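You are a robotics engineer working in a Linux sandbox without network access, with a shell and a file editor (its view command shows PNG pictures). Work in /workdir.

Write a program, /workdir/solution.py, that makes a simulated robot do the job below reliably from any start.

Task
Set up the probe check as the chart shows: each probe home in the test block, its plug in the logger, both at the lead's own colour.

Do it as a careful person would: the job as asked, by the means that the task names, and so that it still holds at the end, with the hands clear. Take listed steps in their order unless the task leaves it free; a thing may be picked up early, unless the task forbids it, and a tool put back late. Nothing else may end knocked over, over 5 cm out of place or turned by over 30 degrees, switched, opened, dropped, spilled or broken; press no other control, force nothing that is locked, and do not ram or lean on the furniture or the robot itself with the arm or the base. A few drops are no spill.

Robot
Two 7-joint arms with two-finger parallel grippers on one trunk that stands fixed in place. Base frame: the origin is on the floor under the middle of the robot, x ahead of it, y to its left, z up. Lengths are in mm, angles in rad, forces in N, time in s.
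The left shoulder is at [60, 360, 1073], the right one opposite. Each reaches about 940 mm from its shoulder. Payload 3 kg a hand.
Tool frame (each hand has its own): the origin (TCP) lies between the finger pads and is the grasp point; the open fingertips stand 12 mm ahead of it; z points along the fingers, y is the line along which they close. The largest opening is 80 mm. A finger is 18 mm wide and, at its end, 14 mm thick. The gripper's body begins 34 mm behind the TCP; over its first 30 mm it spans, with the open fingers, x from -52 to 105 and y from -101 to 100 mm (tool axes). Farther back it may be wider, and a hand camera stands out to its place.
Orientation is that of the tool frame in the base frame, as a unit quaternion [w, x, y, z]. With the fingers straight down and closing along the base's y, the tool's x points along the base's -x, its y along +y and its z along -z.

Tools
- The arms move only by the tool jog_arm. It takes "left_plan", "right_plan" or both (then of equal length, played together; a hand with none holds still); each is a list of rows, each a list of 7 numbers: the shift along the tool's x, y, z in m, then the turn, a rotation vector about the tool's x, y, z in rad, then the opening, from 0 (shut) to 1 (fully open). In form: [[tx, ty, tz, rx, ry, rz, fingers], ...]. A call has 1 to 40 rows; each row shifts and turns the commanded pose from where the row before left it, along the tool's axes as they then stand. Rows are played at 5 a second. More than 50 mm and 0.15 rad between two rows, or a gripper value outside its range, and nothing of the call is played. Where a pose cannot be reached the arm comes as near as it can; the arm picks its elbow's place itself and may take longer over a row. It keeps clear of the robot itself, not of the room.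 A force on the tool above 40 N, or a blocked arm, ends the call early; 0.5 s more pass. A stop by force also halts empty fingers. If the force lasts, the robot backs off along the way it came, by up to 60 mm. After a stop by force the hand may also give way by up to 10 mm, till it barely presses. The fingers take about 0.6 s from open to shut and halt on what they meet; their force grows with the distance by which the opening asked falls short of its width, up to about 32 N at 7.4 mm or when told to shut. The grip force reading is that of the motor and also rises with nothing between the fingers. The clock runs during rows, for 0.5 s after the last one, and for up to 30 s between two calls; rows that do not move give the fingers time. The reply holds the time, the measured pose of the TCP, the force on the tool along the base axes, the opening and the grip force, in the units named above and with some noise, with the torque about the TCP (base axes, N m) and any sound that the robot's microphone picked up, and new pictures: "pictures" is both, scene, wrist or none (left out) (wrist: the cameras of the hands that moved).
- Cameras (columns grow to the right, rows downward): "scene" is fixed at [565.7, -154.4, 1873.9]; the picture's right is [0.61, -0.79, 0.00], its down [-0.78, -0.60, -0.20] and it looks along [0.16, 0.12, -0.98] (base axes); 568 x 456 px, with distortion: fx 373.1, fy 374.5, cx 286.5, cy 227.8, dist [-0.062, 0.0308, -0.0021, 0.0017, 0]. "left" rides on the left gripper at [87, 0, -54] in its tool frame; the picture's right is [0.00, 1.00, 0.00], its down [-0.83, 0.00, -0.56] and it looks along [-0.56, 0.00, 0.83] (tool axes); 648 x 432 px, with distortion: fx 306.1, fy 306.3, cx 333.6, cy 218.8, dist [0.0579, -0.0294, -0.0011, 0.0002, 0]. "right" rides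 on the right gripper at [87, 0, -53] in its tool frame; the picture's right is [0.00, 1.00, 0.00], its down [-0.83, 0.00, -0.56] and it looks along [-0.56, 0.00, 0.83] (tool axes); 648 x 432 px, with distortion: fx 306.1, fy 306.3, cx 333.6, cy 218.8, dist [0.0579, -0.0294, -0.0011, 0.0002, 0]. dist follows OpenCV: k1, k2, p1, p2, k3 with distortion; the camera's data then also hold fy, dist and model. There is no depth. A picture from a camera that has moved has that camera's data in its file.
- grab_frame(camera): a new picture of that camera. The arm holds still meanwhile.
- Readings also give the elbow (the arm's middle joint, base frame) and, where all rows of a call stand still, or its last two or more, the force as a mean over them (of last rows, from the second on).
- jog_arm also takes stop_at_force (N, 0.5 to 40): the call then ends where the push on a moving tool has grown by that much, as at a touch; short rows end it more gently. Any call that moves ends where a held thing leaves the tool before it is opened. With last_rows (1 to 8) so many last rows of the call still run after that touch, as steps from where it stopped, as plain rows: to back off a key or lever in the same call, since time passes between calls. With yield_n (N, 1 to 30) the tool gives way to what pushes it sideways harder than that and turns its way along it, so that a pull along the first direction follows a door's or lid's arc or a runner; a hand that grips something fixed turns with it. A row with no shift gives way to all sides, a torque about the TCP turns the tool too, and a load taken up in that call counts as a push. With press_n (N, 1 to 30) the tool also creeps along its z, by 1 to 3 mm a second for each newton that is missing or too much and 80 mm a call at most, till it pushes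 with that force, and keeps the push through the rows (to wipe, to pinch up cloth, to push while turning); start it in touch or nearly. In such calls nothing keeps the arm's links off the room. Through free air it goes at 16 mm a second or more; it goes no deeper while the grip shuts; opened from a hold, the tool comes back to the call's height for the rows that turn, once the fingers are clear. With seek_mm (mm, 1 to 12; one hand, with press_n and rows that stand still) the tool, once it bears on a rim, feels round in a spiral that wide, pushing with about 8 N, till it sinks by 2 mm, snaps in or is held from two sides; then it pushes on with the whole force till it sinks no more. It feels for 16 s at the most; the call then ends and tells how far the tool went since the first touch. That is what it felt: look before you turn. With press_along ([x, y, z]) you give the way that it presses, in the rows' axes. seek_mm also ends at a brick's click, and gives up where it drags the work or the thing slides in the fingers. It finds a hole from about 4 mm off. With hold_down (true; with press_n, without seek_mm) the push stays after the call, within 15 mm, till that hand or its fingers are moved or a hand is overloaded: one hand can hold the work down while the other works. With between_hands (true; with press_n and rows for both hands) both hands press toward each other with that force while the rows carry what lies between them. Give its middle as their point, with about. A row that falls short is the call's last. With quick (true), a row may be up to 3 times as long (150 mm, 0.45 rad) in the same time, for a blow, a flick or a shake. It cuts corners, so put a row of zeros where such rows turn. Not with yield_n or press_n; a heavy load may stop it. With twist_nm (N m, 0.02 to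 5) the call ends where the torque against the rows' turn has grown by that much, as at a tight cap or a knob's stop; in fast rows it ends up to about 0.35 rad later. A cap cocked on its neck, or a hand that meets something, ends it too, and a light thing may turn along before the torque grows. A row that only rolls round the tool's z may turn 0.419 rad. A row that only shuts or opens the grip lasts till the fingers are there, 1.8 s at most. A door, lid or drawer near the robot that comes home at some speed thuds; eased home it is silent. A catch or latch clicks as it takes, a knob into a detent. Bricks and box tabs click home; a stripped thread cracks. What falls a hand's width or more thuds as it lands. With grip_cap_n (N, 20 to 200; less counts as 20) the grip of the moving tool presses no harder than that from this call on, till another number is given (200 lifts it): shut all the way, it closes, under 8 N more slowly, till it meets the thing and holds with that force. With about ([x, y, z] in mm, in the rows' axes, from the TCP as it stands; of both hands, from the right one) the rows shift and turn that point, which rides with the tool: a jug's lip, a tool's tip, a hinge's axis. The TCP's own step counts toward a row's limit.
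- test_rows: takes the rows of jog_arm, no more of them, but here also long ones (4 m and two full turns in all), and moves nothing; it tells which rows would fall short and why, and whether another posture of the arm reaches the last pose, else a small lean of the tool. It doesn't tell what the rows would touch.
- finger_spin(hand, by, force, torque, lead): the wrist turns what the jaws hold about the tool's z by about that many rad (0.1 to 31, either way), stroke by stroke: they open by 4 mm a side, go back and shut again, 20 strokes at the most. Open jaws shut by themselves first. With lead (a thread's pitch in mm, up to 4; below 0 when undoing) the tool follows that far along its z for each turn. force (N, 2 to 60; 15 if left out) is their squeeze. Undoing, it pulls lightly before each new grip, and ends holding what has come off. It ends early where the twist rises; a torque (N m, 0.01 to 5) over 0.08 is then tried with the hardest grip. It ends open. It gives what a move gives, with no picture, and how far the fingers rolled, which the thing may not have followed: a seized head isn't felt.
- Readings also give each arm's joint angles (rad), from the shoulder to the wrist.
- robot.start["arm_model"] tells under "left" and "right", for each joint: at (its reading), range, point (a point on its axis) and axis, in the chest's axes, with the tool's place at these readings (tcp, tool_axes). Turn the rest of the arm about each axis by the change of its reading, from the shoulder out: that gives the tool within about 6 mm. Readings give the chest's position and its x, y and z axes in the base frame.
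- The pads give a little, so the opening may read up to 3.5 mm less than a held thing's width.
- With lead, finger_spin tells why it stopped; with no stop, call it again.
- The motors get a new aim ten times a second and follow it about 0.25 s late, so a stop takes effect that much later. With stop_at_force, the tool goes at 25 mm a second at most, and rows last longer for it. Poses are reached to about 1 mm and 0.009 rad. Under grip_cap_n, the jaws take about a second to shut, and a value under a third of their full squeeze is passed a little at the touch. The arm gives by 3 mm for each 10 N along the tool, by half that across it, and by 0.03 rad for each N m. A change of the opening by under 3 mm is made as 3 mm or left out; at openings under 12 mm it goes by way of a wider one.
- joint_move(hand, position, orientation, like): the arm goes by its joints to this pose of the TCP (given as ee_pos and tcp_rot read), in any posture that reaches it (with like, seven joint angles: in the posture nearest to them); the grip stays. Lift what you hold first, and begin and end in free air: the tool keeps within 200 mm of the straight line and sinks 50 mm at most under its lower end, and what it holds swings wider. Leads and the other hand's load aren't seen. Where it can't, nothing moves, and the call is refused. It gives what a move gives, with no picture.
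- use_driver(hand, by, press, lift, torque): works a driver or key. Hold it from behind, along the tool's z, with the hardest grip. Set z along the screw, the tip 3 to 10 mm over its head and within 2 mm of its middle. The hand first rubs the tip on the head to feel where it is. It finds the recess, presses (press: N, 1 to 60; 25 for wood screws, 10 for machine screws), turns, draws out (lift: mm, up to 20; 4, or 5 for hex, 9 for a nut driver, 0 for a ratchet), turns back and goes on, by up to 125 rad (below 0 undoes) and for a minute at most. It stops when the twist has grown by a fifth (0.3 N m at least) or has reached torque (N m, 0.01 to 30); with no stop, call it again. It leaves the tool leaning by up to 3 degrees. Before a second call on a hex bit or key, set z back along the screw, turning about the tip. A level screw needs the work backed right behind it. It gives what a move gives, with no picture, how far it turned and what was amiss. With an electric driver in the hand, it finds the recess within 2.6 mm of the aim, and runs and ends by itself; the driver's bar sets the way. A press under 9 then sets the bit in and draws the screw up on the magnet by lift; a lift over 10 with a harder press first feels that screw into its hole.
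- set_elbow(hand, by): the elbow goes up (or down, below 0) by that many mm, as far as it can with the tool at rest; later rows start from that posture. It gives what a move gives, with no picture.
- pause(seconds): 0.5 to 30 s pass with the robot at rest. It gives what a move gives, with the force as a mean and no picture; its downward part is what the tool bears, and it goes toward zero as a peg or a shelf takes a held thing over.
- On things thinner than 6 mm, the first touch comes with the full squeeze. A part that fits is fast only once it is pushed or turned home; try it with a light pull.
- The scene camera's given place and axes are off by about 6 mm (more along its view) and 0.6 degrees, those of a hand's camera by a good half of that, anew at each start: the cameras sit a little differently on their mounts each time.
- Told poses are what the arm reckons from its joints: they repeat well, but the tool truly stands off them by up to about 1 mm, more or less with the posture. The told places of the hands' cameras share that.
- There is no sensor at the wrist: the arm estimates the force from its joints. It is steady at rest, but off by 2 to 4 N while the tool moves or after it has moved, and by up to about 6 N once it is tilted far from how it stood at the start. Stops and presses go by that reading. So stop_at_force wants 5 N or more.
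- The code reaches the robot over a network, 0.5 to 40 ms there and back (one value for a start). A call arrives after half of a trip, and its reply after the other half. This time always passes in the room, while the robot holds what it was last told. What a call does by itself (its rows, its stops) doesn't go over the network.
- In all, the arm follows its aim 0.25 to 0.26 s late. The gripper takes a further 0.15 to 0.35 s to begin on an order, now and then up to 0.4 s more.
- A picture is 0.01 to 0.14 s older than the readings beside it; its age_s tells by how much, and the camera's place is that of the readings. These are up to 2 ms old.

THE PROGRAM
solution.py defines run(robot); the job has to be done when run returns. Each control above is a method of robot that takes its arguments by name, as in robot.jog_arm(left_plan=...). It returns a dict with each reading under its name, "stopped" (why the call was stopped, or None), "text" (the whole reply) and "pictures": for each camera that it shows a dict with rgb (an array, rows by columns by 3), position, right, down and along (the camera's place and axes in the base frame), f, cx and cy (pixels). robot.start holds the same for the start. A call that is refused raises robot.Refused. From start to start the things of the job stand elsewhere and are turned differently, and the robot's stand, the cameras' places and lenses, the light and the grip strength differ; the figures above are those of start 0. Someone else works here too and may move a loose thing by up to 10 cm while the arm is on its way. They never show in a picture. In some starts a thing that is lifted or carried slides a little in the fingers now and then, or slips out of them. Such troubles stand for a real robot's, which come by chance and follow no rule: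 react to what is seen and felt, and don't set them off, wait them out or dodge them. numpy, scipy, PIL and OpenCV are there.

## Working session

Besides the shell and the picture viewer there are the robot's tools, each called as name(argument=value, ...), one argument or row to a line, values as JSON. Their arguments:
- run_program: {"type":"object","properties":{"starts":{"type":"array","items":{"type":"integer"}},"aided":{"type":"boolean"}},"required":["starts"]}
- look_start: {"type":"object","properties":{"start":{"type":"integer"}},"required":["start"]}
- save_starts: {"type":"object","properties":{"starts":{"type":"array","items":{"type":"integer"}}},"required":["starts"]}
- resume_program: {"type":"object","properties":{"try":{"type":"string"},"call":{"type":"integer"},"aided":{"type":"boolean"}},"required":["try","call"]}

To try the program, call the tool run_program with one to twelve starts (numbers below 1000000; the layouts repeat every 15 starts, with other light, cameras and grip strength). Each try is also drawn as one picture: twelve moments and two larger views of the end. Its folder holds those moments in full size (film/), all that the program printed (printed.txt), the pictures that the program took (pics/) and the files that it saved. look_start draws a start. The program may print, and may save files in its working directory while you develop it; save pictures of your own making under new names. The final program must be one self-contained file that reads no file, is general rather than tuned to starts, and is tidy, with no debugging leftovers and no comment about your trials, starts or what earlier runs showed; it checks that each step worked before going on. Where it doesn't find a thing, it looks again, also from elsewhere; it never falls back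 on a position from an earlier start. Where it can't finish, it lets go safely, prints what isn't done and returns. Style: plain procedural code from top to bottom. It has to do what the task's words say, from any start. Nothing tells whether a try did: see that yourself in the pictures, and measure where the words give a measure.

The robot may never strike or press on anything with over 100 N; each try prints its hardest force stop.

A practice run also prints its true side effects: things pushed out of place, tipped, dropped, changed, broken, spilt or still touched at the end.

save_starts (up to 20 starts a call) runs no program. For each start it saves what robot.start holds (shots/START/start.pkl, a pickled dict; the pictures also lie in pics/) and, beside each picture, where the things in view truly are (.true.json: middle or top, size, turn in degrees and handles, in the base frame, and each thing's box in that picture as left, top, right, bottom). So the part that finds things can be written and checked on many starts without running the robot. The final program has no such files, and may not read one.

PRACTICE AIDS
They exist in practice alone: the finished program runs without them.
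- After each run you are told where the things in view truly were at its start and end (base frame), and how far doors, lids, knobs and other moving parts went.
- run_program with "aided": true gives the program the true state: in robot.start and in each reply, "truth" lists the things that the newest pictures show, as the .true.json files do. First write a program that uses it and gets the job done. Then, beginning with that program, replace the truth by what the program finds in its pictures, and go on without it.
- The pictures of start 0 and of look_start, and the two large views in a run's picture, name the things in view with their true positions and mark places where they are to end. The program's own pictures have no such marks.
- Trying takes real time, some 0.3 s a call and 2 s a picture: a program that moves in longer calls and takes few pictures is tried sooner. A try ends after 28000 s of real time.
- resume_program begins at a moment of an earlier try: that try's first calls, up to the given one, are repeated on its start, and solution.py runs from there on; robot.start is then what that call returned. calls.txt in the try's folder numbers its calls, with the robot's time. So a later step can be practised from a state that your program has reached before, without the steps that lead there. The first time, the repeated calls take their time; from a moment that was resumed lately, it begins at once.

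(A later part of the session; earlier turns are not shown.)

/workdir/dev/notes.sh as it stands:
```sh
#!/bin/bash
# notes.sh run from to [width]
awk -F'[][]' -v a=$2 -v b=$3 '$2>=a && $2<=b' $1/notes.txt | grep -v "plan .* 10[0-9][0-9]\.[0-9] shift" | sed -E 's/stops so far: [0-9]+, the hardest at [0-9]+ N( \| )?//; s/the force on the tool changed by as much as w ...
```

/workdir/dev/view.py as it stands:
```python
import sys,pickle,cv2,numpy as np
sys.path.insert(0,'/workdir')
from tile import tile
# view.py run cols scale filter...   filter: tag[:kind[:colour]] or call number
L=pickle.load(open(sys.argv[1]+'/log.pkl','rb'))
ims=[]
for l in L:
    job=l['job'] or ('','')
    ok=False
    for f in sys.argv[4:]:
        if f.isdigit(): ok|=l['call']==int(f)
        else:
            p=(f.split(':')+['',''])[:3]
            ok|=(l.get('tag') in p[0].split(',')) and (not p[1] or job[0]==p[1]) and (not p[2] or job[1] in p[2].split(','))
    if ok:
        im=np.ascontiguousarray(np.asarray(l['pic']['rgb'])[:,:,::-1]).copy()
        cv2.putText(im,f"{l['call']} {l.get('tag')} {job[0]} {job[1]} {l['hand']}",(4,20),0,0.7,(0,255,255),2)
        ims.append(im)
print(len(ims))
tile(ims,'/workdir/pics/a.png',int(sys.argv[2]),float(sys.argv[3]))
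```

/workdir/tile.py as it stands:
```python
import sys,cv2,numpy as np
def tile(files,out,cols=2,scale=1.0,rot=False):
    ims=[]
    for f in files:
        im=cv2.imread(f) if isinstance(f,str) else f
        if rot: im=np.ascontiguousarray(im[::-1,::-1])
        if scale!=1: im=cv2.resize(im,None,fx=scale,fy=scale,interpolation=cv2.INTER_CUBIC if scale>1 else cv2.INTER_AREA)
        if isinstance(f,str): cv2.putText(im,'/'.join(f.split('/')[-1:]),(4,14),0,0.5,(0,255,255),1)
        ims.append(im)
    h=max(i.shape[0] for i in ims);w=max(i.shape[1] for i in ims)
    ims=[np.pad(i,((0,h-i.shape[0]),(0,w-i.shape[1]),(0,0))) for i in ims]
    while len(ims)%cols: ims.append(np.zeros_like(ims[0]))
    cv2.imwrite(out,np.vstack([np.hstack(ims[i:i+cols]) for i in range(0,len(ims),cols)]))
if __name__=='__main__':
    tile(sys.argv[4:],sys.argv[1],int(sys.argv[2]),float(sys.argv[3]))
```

```bash
cd /workdir && dev/notes.sh runs/016_start42 334 392 175 | cut -d' ' -f1,2,4- | grep -v "offset\|plan"; python dev/view.py runs/016_start42 3 0.66 deep,part,astride:probe:blue
```

```text
[334] r [634.8 33.6 770.9] [0. 18.1 -0.1] err [0.4 -0.1 0.2] F [-2.7, -1.4, 1.8] o 12.4 
[335] r [638.3 33.8 770.6] [-0.1 18.1 -0.2] err [-1. 0.3 -0.4] F [-8.7, -1.5, 1.3] o 12.4 
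[336] r [641. 33.9 770.7] [0. 17.9 -0.2] err [-1.8 0.2 0.] F [-10.5, 0.2, -3.0] o 12.4 
[337] r [644.5 34.4 770.4] [-0.2 18.1 -0.2] err [0.5 0.5 -0.2] F [-11.6, -0.8, -2.5] o 12.4 
[338] r [646.4 35. 770.3] [-0.3 17.9 -0.1] err [-1.1 0.6 -0.1] F [-14.5, -0.1, 1.7] o 12.4 
[339] r [649.2 36. 770.1] [-0.5 17.7 -0.] err [-0.2 1. -0.3] F [-11.9, 2.0, -0.3] o 12.4 
[339] not [33.51 1.69 -1.46]
[340] r [649.2 36. 770.1] [-0.5 17.7 -0.] err F [-11.9, 2.0, -0.2] o 12.4 
[340] row 1.5 , -0.34, -0.01]), 69)
[340] hold -0.01 8.35] yaw -0.83 pitch 17.05 share 0.82
[340] ! 28.0
[341] r [649.3 36. 770.1] [-0.3 17.7 -0.1] err F [-0.6, 1.5, 0.1] o 18.4 
[342] r [637.8 33.3 818.1] [-0.2 18.2 -0.1] err [3.7 -2.8 0.4] F [1.1, 1.3, -1.9] o 18.4 
[343] r [391.9 -450. 1031.3] [0.3 0. 0.2] err [1.9 0. 1.3] F [1.7, 2.3, -2.1] o 18.4 
[344] r [391.7 -450.1 1030.8] [0.5 0.2 0.3] err F [-0.6, 0.9, 0.1] o 18.4 
[344] ! -0.791 -0.15
[345] l [625.6 35.5 823.5] [-1. 6.2 -0.3] err [-0.1 -0.7 1.8] F [0.7, -0.7, -1.0] o 49.9 
[345] row 0.59, 0.02, -0.03]), 258)
[345] stands [13.5 -0. 1.5] 1.24 outline [15. -0. 1.5]
[345] steady -109.67 803.69] 150 0 18 150.5117044498012
[346] r [694.9 -115.9 811.4] [-2.5 -0.4 32.9] err [-1.2 -0.2 -2.3] F [-0.6, 1.1, -0.6] o 0.0 
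[347] r [696.2 -109.6 804.2] [-2.5 0.1 33.] err [-0.1 0.1 6.5] F [0.1, -1.9, 3.4] o 0.0 stopped in row 5 (right hand): TOUCH
[348] r [696. -109.6 804.] [-2.4 0.6 33.] err F [-1.1, -1.5, 27.0] o 0.0 
[349] l [613.9 38.6 796.6] [-2.4 6. 0.] err [0.4 -0.2 -0.1] F [0.3, -0.5, 0.3] H[-1.1, -1.6, 27.2] o 20.9 
[350] l [613.2 38.5 766.6] [-2.4 6. 0.1] err [-0.3 -0.3 -0.1] F [0.7, -1.3, -1.0] H[-1.0, -1.6, 26.8] o 20.9 
[351] l [614.9 38.9 766.6] [-2.4 6. 0.1] err [0.4 0.2 -0.1] F [0.7, -0.7, -0.7] H[-1.1, -1.5, 27.0] o 9.7 
[352] l [614.9 38.9 766.6] [-2.4 6. 0.1] err F [0.8, -0.8, -0.8] H[-1.1, -1.5, 26.9] o 9.7 
[353] l [615.7 38.5 766.4] [-2.4 5.7 0.1] err [-2.2 -0.3 -0.2] F [-4.6, 0.7, -0.1] H[-0.7, -1.5, 26.7] o 9.7 
[354] l [615.9 38.3 766.1] [-2.5 5.7 -0.1] err [-2.8 -0.1 -0.3] F [-13.1, 3.0, 1.5] H[0.0, -1.4, 26.2] o 9.7 
[355] l [618. 38. 766.4] [-2.5 5.6 -0.1] err [-0.9 -0.2 0.3] F [-18.2, 3.5, 3.7] H[0.9, -1.2, 25.3] o 9.6 
[356] l [619.8 38.4 765.7] [-2.5 5.5 -0.1] err [-1.2 0.5 -0.7] F [-0.2, -1.8, -0.4] o 9.7 stopped in row 2 (right hand): the force on the tool passed its limit at 40 N (
[357] r [696.2 -109.2 804.1] [-2.8 1.1 33.2] err F [-2.5, 2.0, 26.5] o 0.0 
[358] l [620.4 37.9 766.3] [-2.5 5.5 0.] err [-1.4 -0.1 0.4] F [-3.1, -1.1, -0.5] H[-2.3, 2.1, 26.5] o 9.8 
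[359] l [620.7 37.9 766.] [-2.5 5.2 0.1] err [-2.7 0.1 -0.3] F [-9.1, 0.5, 0.3] H[-1.9, 2.2, 26.2] o 9.8 
[360] l [620.8 37.8 765.8] [-2.6 5. 0.1] err [-2.9 0. -0.2] F [-17.4, 1.9, 3.2] H[-1.2, 2.2, 25.7] o 9.8 
[361] l [623.6 37.9 766.2] [-2.6 5. 0.1] err [-0.2 0.2 0.4] F [-19.3, 3.8, 4.7] H[-1.7, 2.7, 26.9] o 9.8 
[362] l [624.5 38.3 765.] [-2.6 4.9 0.1] err [-2.1 0.5 -1.2] F [-0.2, 1.0, -0.1] o 9.8 stopped in row 2 (right hand): the force on the tool passed its limit at 40 N (the
[363] r [697.6 -110.8 804.2] [-3. 1.4 33.1] err F [-1.4, -0.2, 27.0] o 0.0 
[364] l [625.2 37.8 765.] [-2.7 4.6 0.3] err [-1.9 -0.2 -0.6] F [-8.2, 3.7, 1.7] H[-0.7, -0.2, 26.4] o 10.1 
[365] l [625.4 38.4 764.4] [-2.8 4.4 0.2] err [-2.8 0.7 -0.6] F [-12.5, 5.5, 1.8] H[-0.3, -0.1, 26.4] o 9.6 
[366] l [625.6 38.4 764.4] [-2.8 4. 0.3] err [-2.8 0.1 0.] F [-21.0, 7.7, 3.6] H[0.3, 0.0, 25.9] o 9.6 
[367] l [628.9 38.3 764.6] [-2.8 4.1 0.2] err [0.3 0. 0.2] F [-20.0, 7.4, 2.4] H[1.2, -1.2, 25.7] o 9.7 
[368] l [630. 38.9 764.3] [-2.8 4.1 0.2] err [-1.9 0.7 -0.3] F [-0.5, 2.6, -0.6] o 10.3 stopped in row 1 (right hand): the force on the tool passed its limit at 40 N (th
[369] r [698.2 -111.6 804.] [-3.1 1.7 32.9] err F [0.0, 0.5, 25.7] o 0.0 
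[370] l [629.9 38.3 763.7] [-2.8 3.7 0.5] err [-3. -0.6 -0.5] F [-2.3, 1.0, 0.5] o 12.1 stopped in row 2 (right hand): the force on the tool passed its limit at 40 N (th
[371] r [698.2 -111.8 804.3] [-3.2 1.9 32.9] err F [0.9, 0.9, 26.3] o 0.0 
[372] l [629.7 39.3 762.6] [-3. 3.4 0.7] err [-2.8 -0.2 -0.4] F [-8.5, 3.0, 0.5] H[1.4, 1.1, 26.0] o 9.2 
[372] pressed 2.0557294370419195
[373] l [628.6 39.3 764.] [-3. 3.4 0.7] err [3.9 -0.2 1.4] F [0.2, 0.0, -0.5] H[0.9, 0.8, 26.4] o 20.2 
[374] r [690.7 -160.6 886.1] [-3.2 1.7 32.8] err [-2.2 -0.1 -13.7] F [0.9, 0.9, -2.1] o 0.0 
[375] l [625.2 38.8 813.] [-2.9 3.5 0.5] err [-0.9 0.1 -0.4] F [-0.5, -0.3, -0.2] o 20.2 
[376] r [389.9 -449.7 1030.1] [-0.1 0.1 0.1] err [-0.1 0.3 0.1] F [0.9, 0.2, -1.1] o 0.0 
[377] l [627.5 38.9 821.7] [-2.5 6.1 -0.1] err [0.6 0.7 -0.] F [-0.2, -1.1, -0.5] o 50.2 
[377] row -0.81, 0.24, -0.06]), 262)
[377] stands [15.5 -0. -0.] 1.22 outline [16. -0. 1.5]
[377] steady -111.32 803.93] 150 0 18 152.44601493479342
[378] r [700.2 -117. 813.8] [-5.9 0.2 32.9] err [0.1 0.3 -0.1] F [1.3, 0.2, -1.7] o 0.0 
[379] r [700.2 -111.2 805.] [-5.9 0. 33.3] err [-0.6 0.1 7.1] F [0.7, 1.3, 0.2] o 0.0 stopped in row 6 (right hand): TOUCH
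[380] r [700.2 -111.8 804.2] [-6. 0.5 33.4] err F [-2.1, -0.8, 27.1] o 0.0 
[381] l [625.6 42.6 796.5] [-6.1 6. -0.] err [0.1 0.3 -0.5] F [-0.3, -0.5, -1.5] H[-2.1, -0.8, 26.9] o 21.2 
[382] l [625.6 41.4 767.3] [-6.1 6. -0.] err [0.1 -0.9 0.3] F [0.2, -0.2, 0.2] H[-2.1, -1.0, 27.0] o 21.2 
[383] l [626.5 42.6 766.7] [-6.1 6.1 -0.] err [-0. 0.4 -0.3] F [-0.1, -0.4, 0.0] H[-2.0, -0.9, 27.2] o 10.2 
[384] l [626.5 42.6 766.7] [-6.1 6.1 -0.] err F [-0.2, -0.3, -0.2] H[-2.0, -0.9, 27.1] o 10.2 
[385] l [629.1 42. 766.7] [-6.1 6. -0.] err [-0.4 -0.3 0.] F [-2.1, 0.3, -1.3] H[-2.0, -0.8, 26.9] o 10.2 
[386] l [630.6 42.3 766.5] [-6.2 5.9 0.1] err [-1.5 0.6 -0.2] F [-7.6, 0.8, -1.2] H[-1.6, -0.7, 26.7] o 10.1 
[387] l [630.8 41.8 766.2] [-6.2 5.6 0.2] err [-2.8 -0.2 -0.3] F [-12.9, 2.1, 1.2] H[-1.2, -0.7, 26.5] o 10.1 
[388] l [631. 41.8 765.7] [-6.2 5.3 0.2] err [-2.8 0.3 -0.5] F [-21.4, 4.4, 4.4] H[-0.6, -0.7, 26.0] o 10.1 
[389] l [631.1 41.7 765.7] [-6.2 5. 0.3] err [-2.9 0.2 0.] F [-29.8, 7.7, 5.8] H[-0.1, -0.6, 25.5] o 10.1 
[389] pressed 14.985993473805028
[390] l [636.9 41.5 766.2] [-6.2 6.1 0.1] err [10.8 -0.7 0.5] F [-0.7, 0.0, 0.3] H[-1.9, -0.9, 27.0] o 20.2 
[391] r [690.8 -160. 883.4] [-6.1 -0. 33.3] err [-3.6 1. -15.9] F [1.5, 0.2, -1.0] o 0.0 
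[392] l [631.6 42.4 815.6] [-6.1 6.1 0.1] err [-0.3 0. 0.2] F [-0.3, -0.5, -1.5] o 20.2 
[392] LOST blue
5
```

View /workdir/pics/a.png

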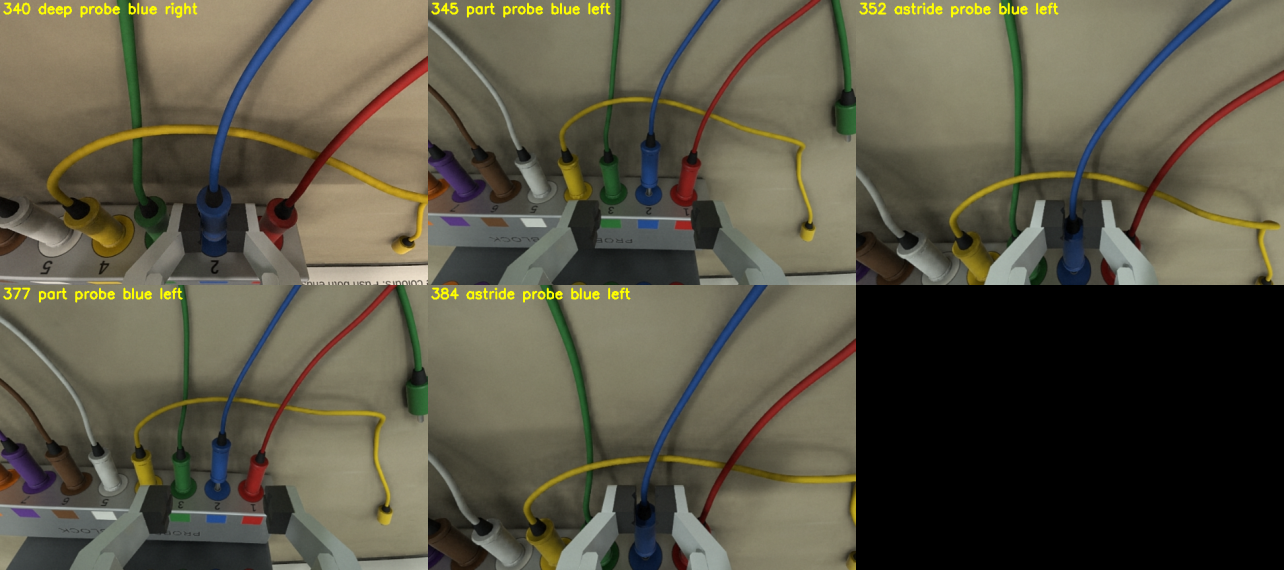

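```bash
cd /workdir && cat > dev/prof.py <<'E'
import re,glob,sys,numpy as np
def vec(s): return np.array(s.replace(',',' ').split(),float)
for f in sys.argv[2:]:
    job=None;on=False
    for l in open(f+'/notes.txt'):
        if '=====' in l: job=l.split()[2:4]
        m=re.search(r'\]\s+([lr]) (\S+) \[(.*?)\] \[(.*?)\] err.* F \[(.*?)\]',l)
        if m:
            p,a,F=vec(m[3]),vec(m[4]),vec(m[5])
            if on and m[1]==hand: out+=f" {d0+p[0]-p0[0]:.0f}:{-F[0]:.0f}"+(f"({p[1]-p0[1]:.1f},{p[2]-p0[2]:.1f};{F[1]:.0f},{F[2]:.0f})" if F[0]<-5 and d0+p[0]-p0[0]<30 else '')
            last=(m[1],p,a)
        m=re.search(r'hold \[(.*)\] yaw (\S+) pitch (\S+)',l)
        if m: pitch=float(m[3]);hyaw=float(m[2])
        m=re.search(r'entered \[(.*?)\]',l)
        if m and job[0]==sys.argv[1]:
            on=True;e=vec(m[1]);d0=e[0];hand,p0,a0=last;out=f"{f[-2:]} {job[1][:3]} {hand} y{e[1]:.1f} z{e[2]:.1f} t{a0[1]-pitch:.1f} |"
        if on and ('pushed' in l or 'not snapped' in l):
            print(out,'SNAP' if 'pushed' in l else '');on=False
E
python dev/prof.py probe runs/016_start{30,32,36,38,42} | cut -c1-330
```

```text
30 ora r y-0.8 z0.2 t0.1 | 5:1 10:1 13:2 18:3 21:6(0.7,0.1;-1,4) 24:14(0.9,0.5;-2,4) 29:7(0.6,0.5;-0,0) 31:7 35:6 37:6 40:7 SNAP
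30 gre l y0.3 z0.1 t0.1 | 6:0 10:1 14:2 18:5 22:8(0.3,-0.2;-2,-2) 24:15(0.2,-0.1;1,-1) 28:10(0.5,-0.4;-1,-1) 32:10 35:11 38:10 41:8 SNAP
30 pur l y0.1 z0.2 t0.8 | 5:0 10:-0 14:2 19:2 22:5(0.0,0.4;1,-0) 25:10(-0.2,0.3;3,-0) 29:7(-0.1,0.2;0,-2) 33:8 
30 yel r y0.3 z0.0 t0.2 | 6:1 10:0 15:2 19:3 23:6(0.8,-0.3;-2,-1) 24:11(0.9,-0.3;-2,0) 28:7(1.0,-0.4;-2,0) 31:6 34:6 
30 red l y0.0 z0.1 t-0.0 | 6:-2 10:0 14:1 17:7(0.4,0.1;-1,-0) 12:-0 14:4 19:8(0.6,0.5;2,-2) 14:3 16:7(0.4,0.1;2,1) 11:1 14:4 18:4 22:8(1.2,0.2;-2,-1) 20:-5 20:6(1.1,0.5;0,-2) 
30 red l y0.1 z-0.0 t-0.7 | 5:2 10:0 15:2 18:3 22:8(0.5,-0.7;0,0) 24:12(0.5,-1.0;1,-0) 29:9(0.9,-1.1;2,-2) 32:7 35:7 38:7 40:11 SNAP
30 bro r y0.2 z-0.4 t0.2 | 5:-0 10:1 14:1 17:5(0.6,0.7;-3,0) 22:6(0.4,0.5;-3,-1) 24:12(0.9,0.6;-4,1) 29:7(1.0,0.2;-3,1) 32:7 35:6 38:6 40:9 SNAP
30 whi l y-0.3 z-0.5 t0.5 | 7:-0 10:2 15:2 19:3 23:6(0.6,0.3;3,-2) 25:12(0.8,0.2;4,0) 28:8(0.9,0.0;4,0) 32:8 
32 gre l y0.1 z-0.0 t1.0 | 5:3 9:1 13:1 17:6(0.4,0.4;3,-0) 22:2 24:8(0.4,0.4;4,-0) 28:7(0.4,0.4;3,-1) 31:6 34:6 37:6 40:5 SNAP
32 ora r y-0.2 z0.4 t1.0 | 4:-2 9:-0 13:-0 18:2 22:3 24:12(0.5,0.7;-0,0) 29:6(0.7,0.7;0,0) 31:5 34:6 37:5 39:8 SNAP
32 yel r y-0.3 z0.1 t0.0 | 5:-0 9:-1 14:-1 17:4 23:2 24:10(0.8,-0.4;-1,1) 29:6(0.6,-0.4;1,1) 32:6 
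32 pur l y0.1 z0.3 t0.8 | 5:-1 10:-0 14:1 19:1 22:5(0.1,0.1;-0,0) 24:12(0.0,0.7;2,1) 28:7(-0.2,0.3;0,-3) 30:10 33:10 
32 bro r y0.3 z-0.1 t0.9 | 5:-0 10:1 15:1 18:4 23:1 24:6(0.8,0.4;-0,1) 28:5(0.7,0.3;2,-0) 31:5 34:5 37:4 40:6 SNAP
32 red l y0.2 z0.2 t-0.5 | 6:0 11:1 15:1 17:6(0.1,-0.6;3,0) 22:5 24:11(0.4,-1.1;2,-1) 28:8(0.7,-1.3;3,1) 32:5 34:8 37:10 41:6 SNAP
32 blu r y0.3 z-0.0 t0.1 | 6:0 10:-1 14:1 18:3 21:8(0.6,0.1;1,3) 18:-6 19:4 23:6(1.2,0.1;1,-4) 26:7(2.2,-0.2;3,-3) 30:8(3.4,-0.1;4,-6) 32:10 
32 blu r y0.0 z-0.0 t-0.2 | 5:1 10:1 14:2 19:4 22:5 25:10(1.1,-0.2;2,0) 28:8(1.6,-0.6;2,0) 30:9 34:8 
32 whi l y0.5 z0.1 t0.3 | 7:0 10:-0 15:0 19:2 23:6(0.0,0.2;1,0) 25:13(0.0,0.0;3,3) 29:8(-0.3,0.1;-0,-3) 32:7 
36 ora r y-0.4 z-0.1 t0.4 | 5:1 9:2 14:1 16:7(-0.1,-0.2;1,0) 21:5(-0.3,0.0;3,-1) 24:12(0.0,0.0;1,1) 28:8(0.0,-0.1;1,2) 31:6 34:7 37:9 40:9 SNAP
36 gre l y0.0 z-0.2 t-0.2 | 5:-2 10:-0 14:-0 19:0 22:3 25:10(-0.8,-0.5;1,2) 29:5 32:5 35:5 38:6 40:8 SNAP
36 pur l y-0.4 z0.2 t0.1 | 6:-1 10:-1 14:2 19:1 21:8(-0.5,0.1;1,1) 19:-5 20:4 23:7(-1.1,0.2;1,-0) 26:6(-1.9,0.1;-1,-1) 28:8(-2.2,-0.1;-3,-0) 31:6 34:6 
36 pur l y-0.1 z0.1 t0.6 | 5:0 10:-0 13:2 19:0 21:7(-0.6,0.7;3,1) 17:-3 19:3 22:7(-0.7,0.9;2,-1) 26:8(-1.3,0.7;0,-0) 30:7(-2.2,0.4;0,-2) 32:8 
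36 pur l y-0.3 z0.2 t0.5 | 6:-2 11:-1 14:4 19:1 22:8(0.4,0.7;0,0) 19:-4 21:3 24:8(-0.3,0.6;2,-0) 26:8(-0.6,0.5;-1,-0) 29:8(-1.1,0.4;-3,-1) 31:6 
36 pur r y-0.4 z0.5 t-0.2 | 5:3 10:2 14:5 19:4 20:10(0.2,-0.4;-1,2) 17:-3 19:5(-0.1,0.0;0,-0) 21:11(0.1,-0.4;-0,2) 19:-1 21:8(0.0,-0.7;-2,4) 22:16(0.2,-1.8;-3,6) 20:2 22:10(0.3,-0.5;-3,0) 18:-1 20:6(-0.1,-0.5;2,1) 22:14(-0.3,-0.6;2,4) 28:10(-0.1,-0.3;1,-1) 32:9 34:7 37:8 SNAP
36 yel r y-0.1 z-0.0 t0.1 | 6:3 11:2 14:5(0.0,0.2;2,1) 19:6(0.2,0.0;2,-0) 22:8(0.0,-0.4;3,1) 25:12(0.1,-0.3;3,2) 29:9(0.6,-0.4;2,0) 32:10 
36 red l y0.1 z0.1 t-0.2 | 5:-2 10:-1 15:0 19:2 22:7(-0.1,-0.4;0,-0) 24:13(0.1,-0.8;1,1) 29:6(0.1,-0.9;0,0) 33:6 35:7 38:6 41:8 SNAP
36 bro r y0.3 z-0.1 t1.1 | 5:2 9:1 14:3 17:7(-0.1,1.2;-0,1) 22:8(-0.1,0.9;-1,2) 24:14(0.0,1.0;-2,2) 28:10(0.1,0.9;0,1) 31:9 34:9 37:9 41:8 SNAP
36 whi l y0.5 z-0.2 t0.1 | 5:-2 10:-1 13:1 19:1 22:5(0.0,0.0;0,-0) 18:-6 19:5 21:9(0.0,0.0;1,0) 20:-4 21:3 24:10(0.0,-0.4;2,4) 28:5(0.1,-0.5;0,2) 30:4 33:5 
36 blu r y-0.1 z-0.1 t-0.2 | 6:2 10:2 14:4 19:4 22:8(0.4,0.0;-1,1) 25:12(0.6,-0.1;-2,0) 28:12(1.0,-0.5;-1,0) 32:11 
38 ora r y0.5 z0.1 t0.9 | 7:1 12:-0 16:2 21:2 24:4 25:10(0.3,0.6;0,0) 29:7(0.3,0.4;1,-1) 32:7 35:7 38:6 42:6 SNAP
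38 gre l y0.0 z-0.3 t0.2 | 6:1 10:0 15:1 19:3 23:6(0.5,0.0;1,2) 25:13(0.0,0.1;1,5) 29:7(0.1,0.1;-1,3) 32:7 36:7 39:6 41:8 SNAP
38 pur l y-0.3 z0.2 t-0.2 | 7:1 10:0 14:3 18:5(0.2,-0.4;2,-1) 21:10(0.1,-0.7;4,2) 18:-2 20:6(0.4,-0.1;0,-1) 22:10(0.1,-0.3;1,1) 27:8(0.1,-0.5;1,1) 30:8(-0.6,-0.6;2,1) 33:9 
38 pur l y-1.2 z0.7 t-0.1 | 5:2 10:1 13:6(-0.3,-0.2;3,1) 17:4 20:10(0.0,-0.6;3,2) 18:-3 19:6(0.2,0.0;2,-1) 22:8(0.1,-0.1;2,1) 27:12(-0.6,0.0;1,2) 29:8(-0.9,-0.3;-2,-1) 32:9 
38 pur l y-0.4 z-0.2 t-0.0 | 6:0 10:1 14:5 19:4 21:11(0.8,0.3;1,1) 18:-1 20:5 23:8(0.3,0.6;0,-2) 27:6(0.0,0.4;-0,-2) 29:7(-0.5,0.7;-2,-2) 31:9 
38 pur r y1.5 z-0.7 t-0.1 | 9:1 13:1 18:3 23:2 26:7(0.9,-0.1;-2,-1) 27:11(0.6,-0.2;-3,1) 31:6 34:5 38:6 40:6 43:8 SNAP
38 yel r y0.0 z0.4 t0.3 | 6:1 10:2 14:5(0.3,-0.1;-3,0) 19:4 23:6(0.2,0.1;-0,-0) 25:13(0.3,0.1;-3,2) 29:7(0.3,-0.1;-1,0) 32:7 
38 red l y0.2 z0.3 t-0.2 | 5:1 9:1 14:1 17:4 21:5(0.5,0.0;0,0) 23:11(0.6,-0.3;2,4) 28:6(0.7,-0.5;1,1) 31:6 34:7 37:7 39:7 SNAP
38 bro r y-0.2 z0.6 t0.4 | 7:0 11:2 15:4 20:4 23:8(0.5,0.2;-2,1) 25:12(0.5,-0.3;-2,2) 29:7(0.7,-0.3;-2,-0) 32:7 35:7 39:7 40:9 SNAP
38 blu r y-0.7 z-0.1 t-0.3 | 6:1 10:2 15:4 19:4 23:7(0.6,-0.5;-1,-0) 25:11(1.0,-0.7;-1,1) 30:6 33:7 
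38 whi l y-0.2 z-0.4 t0.2 | 6:-0 10:-0 14:-0 17:4 23:3 25:12(0.0,0.3;4,2) 29:6(0.5,0.0;3,1) 33:6 
42 gre l y1.1 z-0.5 t-0.8 | 6:1 10:1 13:3 16:6(-0.3,-0.5;1,-0) 22:5 23:14(-0.7,-0.9;1,0) 25:18(-0.6,-1.0;4,2) 31:8 33:9 36:8 40:8 SNAP
42 ora r y-0.2 z-0.1 t-0.6 | 6:0 10:2 15:2 17:9(-0.2,-0.1;1,0) 12:-2 15:4 16:16(0.1,0.4;-1,1) 15:-1 17:4 22:4 24:9(-0.1,-0.7;-0,3) 26:15(0.3,-1.0;0,3) 31:8 33:8 37:7 40:9 SNAP
42 pur l y-0.1 z-0.0 t1.3 | 5:2 11:1 14:3 19:3 22:7(-0.5,0.7;2,1) 25:11(-0.8,0.7;2,2) 29:9(-1.2,0.5;0,-0) 32:9 
42 yel r y0.2 z-0.1 t-0.2 | 5:2 10:2 14:3 19:4 22:4 24:11(-0.1,-0.2;-1,-1) 29:7(0.2,-0.2;-0,-1) 31:9 34:9 
42 red l y0.1 z0.2 t-0.2 | 5:2 10:2 13:1 16:8(0.0,-0.3;-1,0) 21:5 23:13(-0.2,-0.8;3,2) 25:16(-0.5,-0.9;3,2) 30:10 34:9 37:9 40:8 SNAP
42 bro r y0.1 z-0.0 t0.9 | 6:2 11:3 15:3 19:4 23:6(0.1,0.3;-1,-2) 25:12(-0.1,0.3;-0,1) 29:10(-0.4,0.5;0,-3) 32:9 35:9 39:7 41:10 SNAP
42 whi l y0.6 z0.3 t0.4 | 5:1 10:1 14:0 18:2 22:7(-0.3,0.2;-0,-0) 18:-6 19:4 21:11(-0.1,0.2;2,-1) 19:-3 21:4 23:11(-0.4,0.0;4,3) 28:6(-0.3,-0.4;0,1) 30:7(-0.5,-0.3;2,2) 33:7 
42 blu r y-0.4 z-0.2 t-0.2 | 6:2 11:2 14:2 19:3 23:9(0.2,-0.4;-2,1) 25:10(0.3,-0.3;0,-3) 29:12(0.8,-0.6;-1,-2) 31:14 34:12 
```

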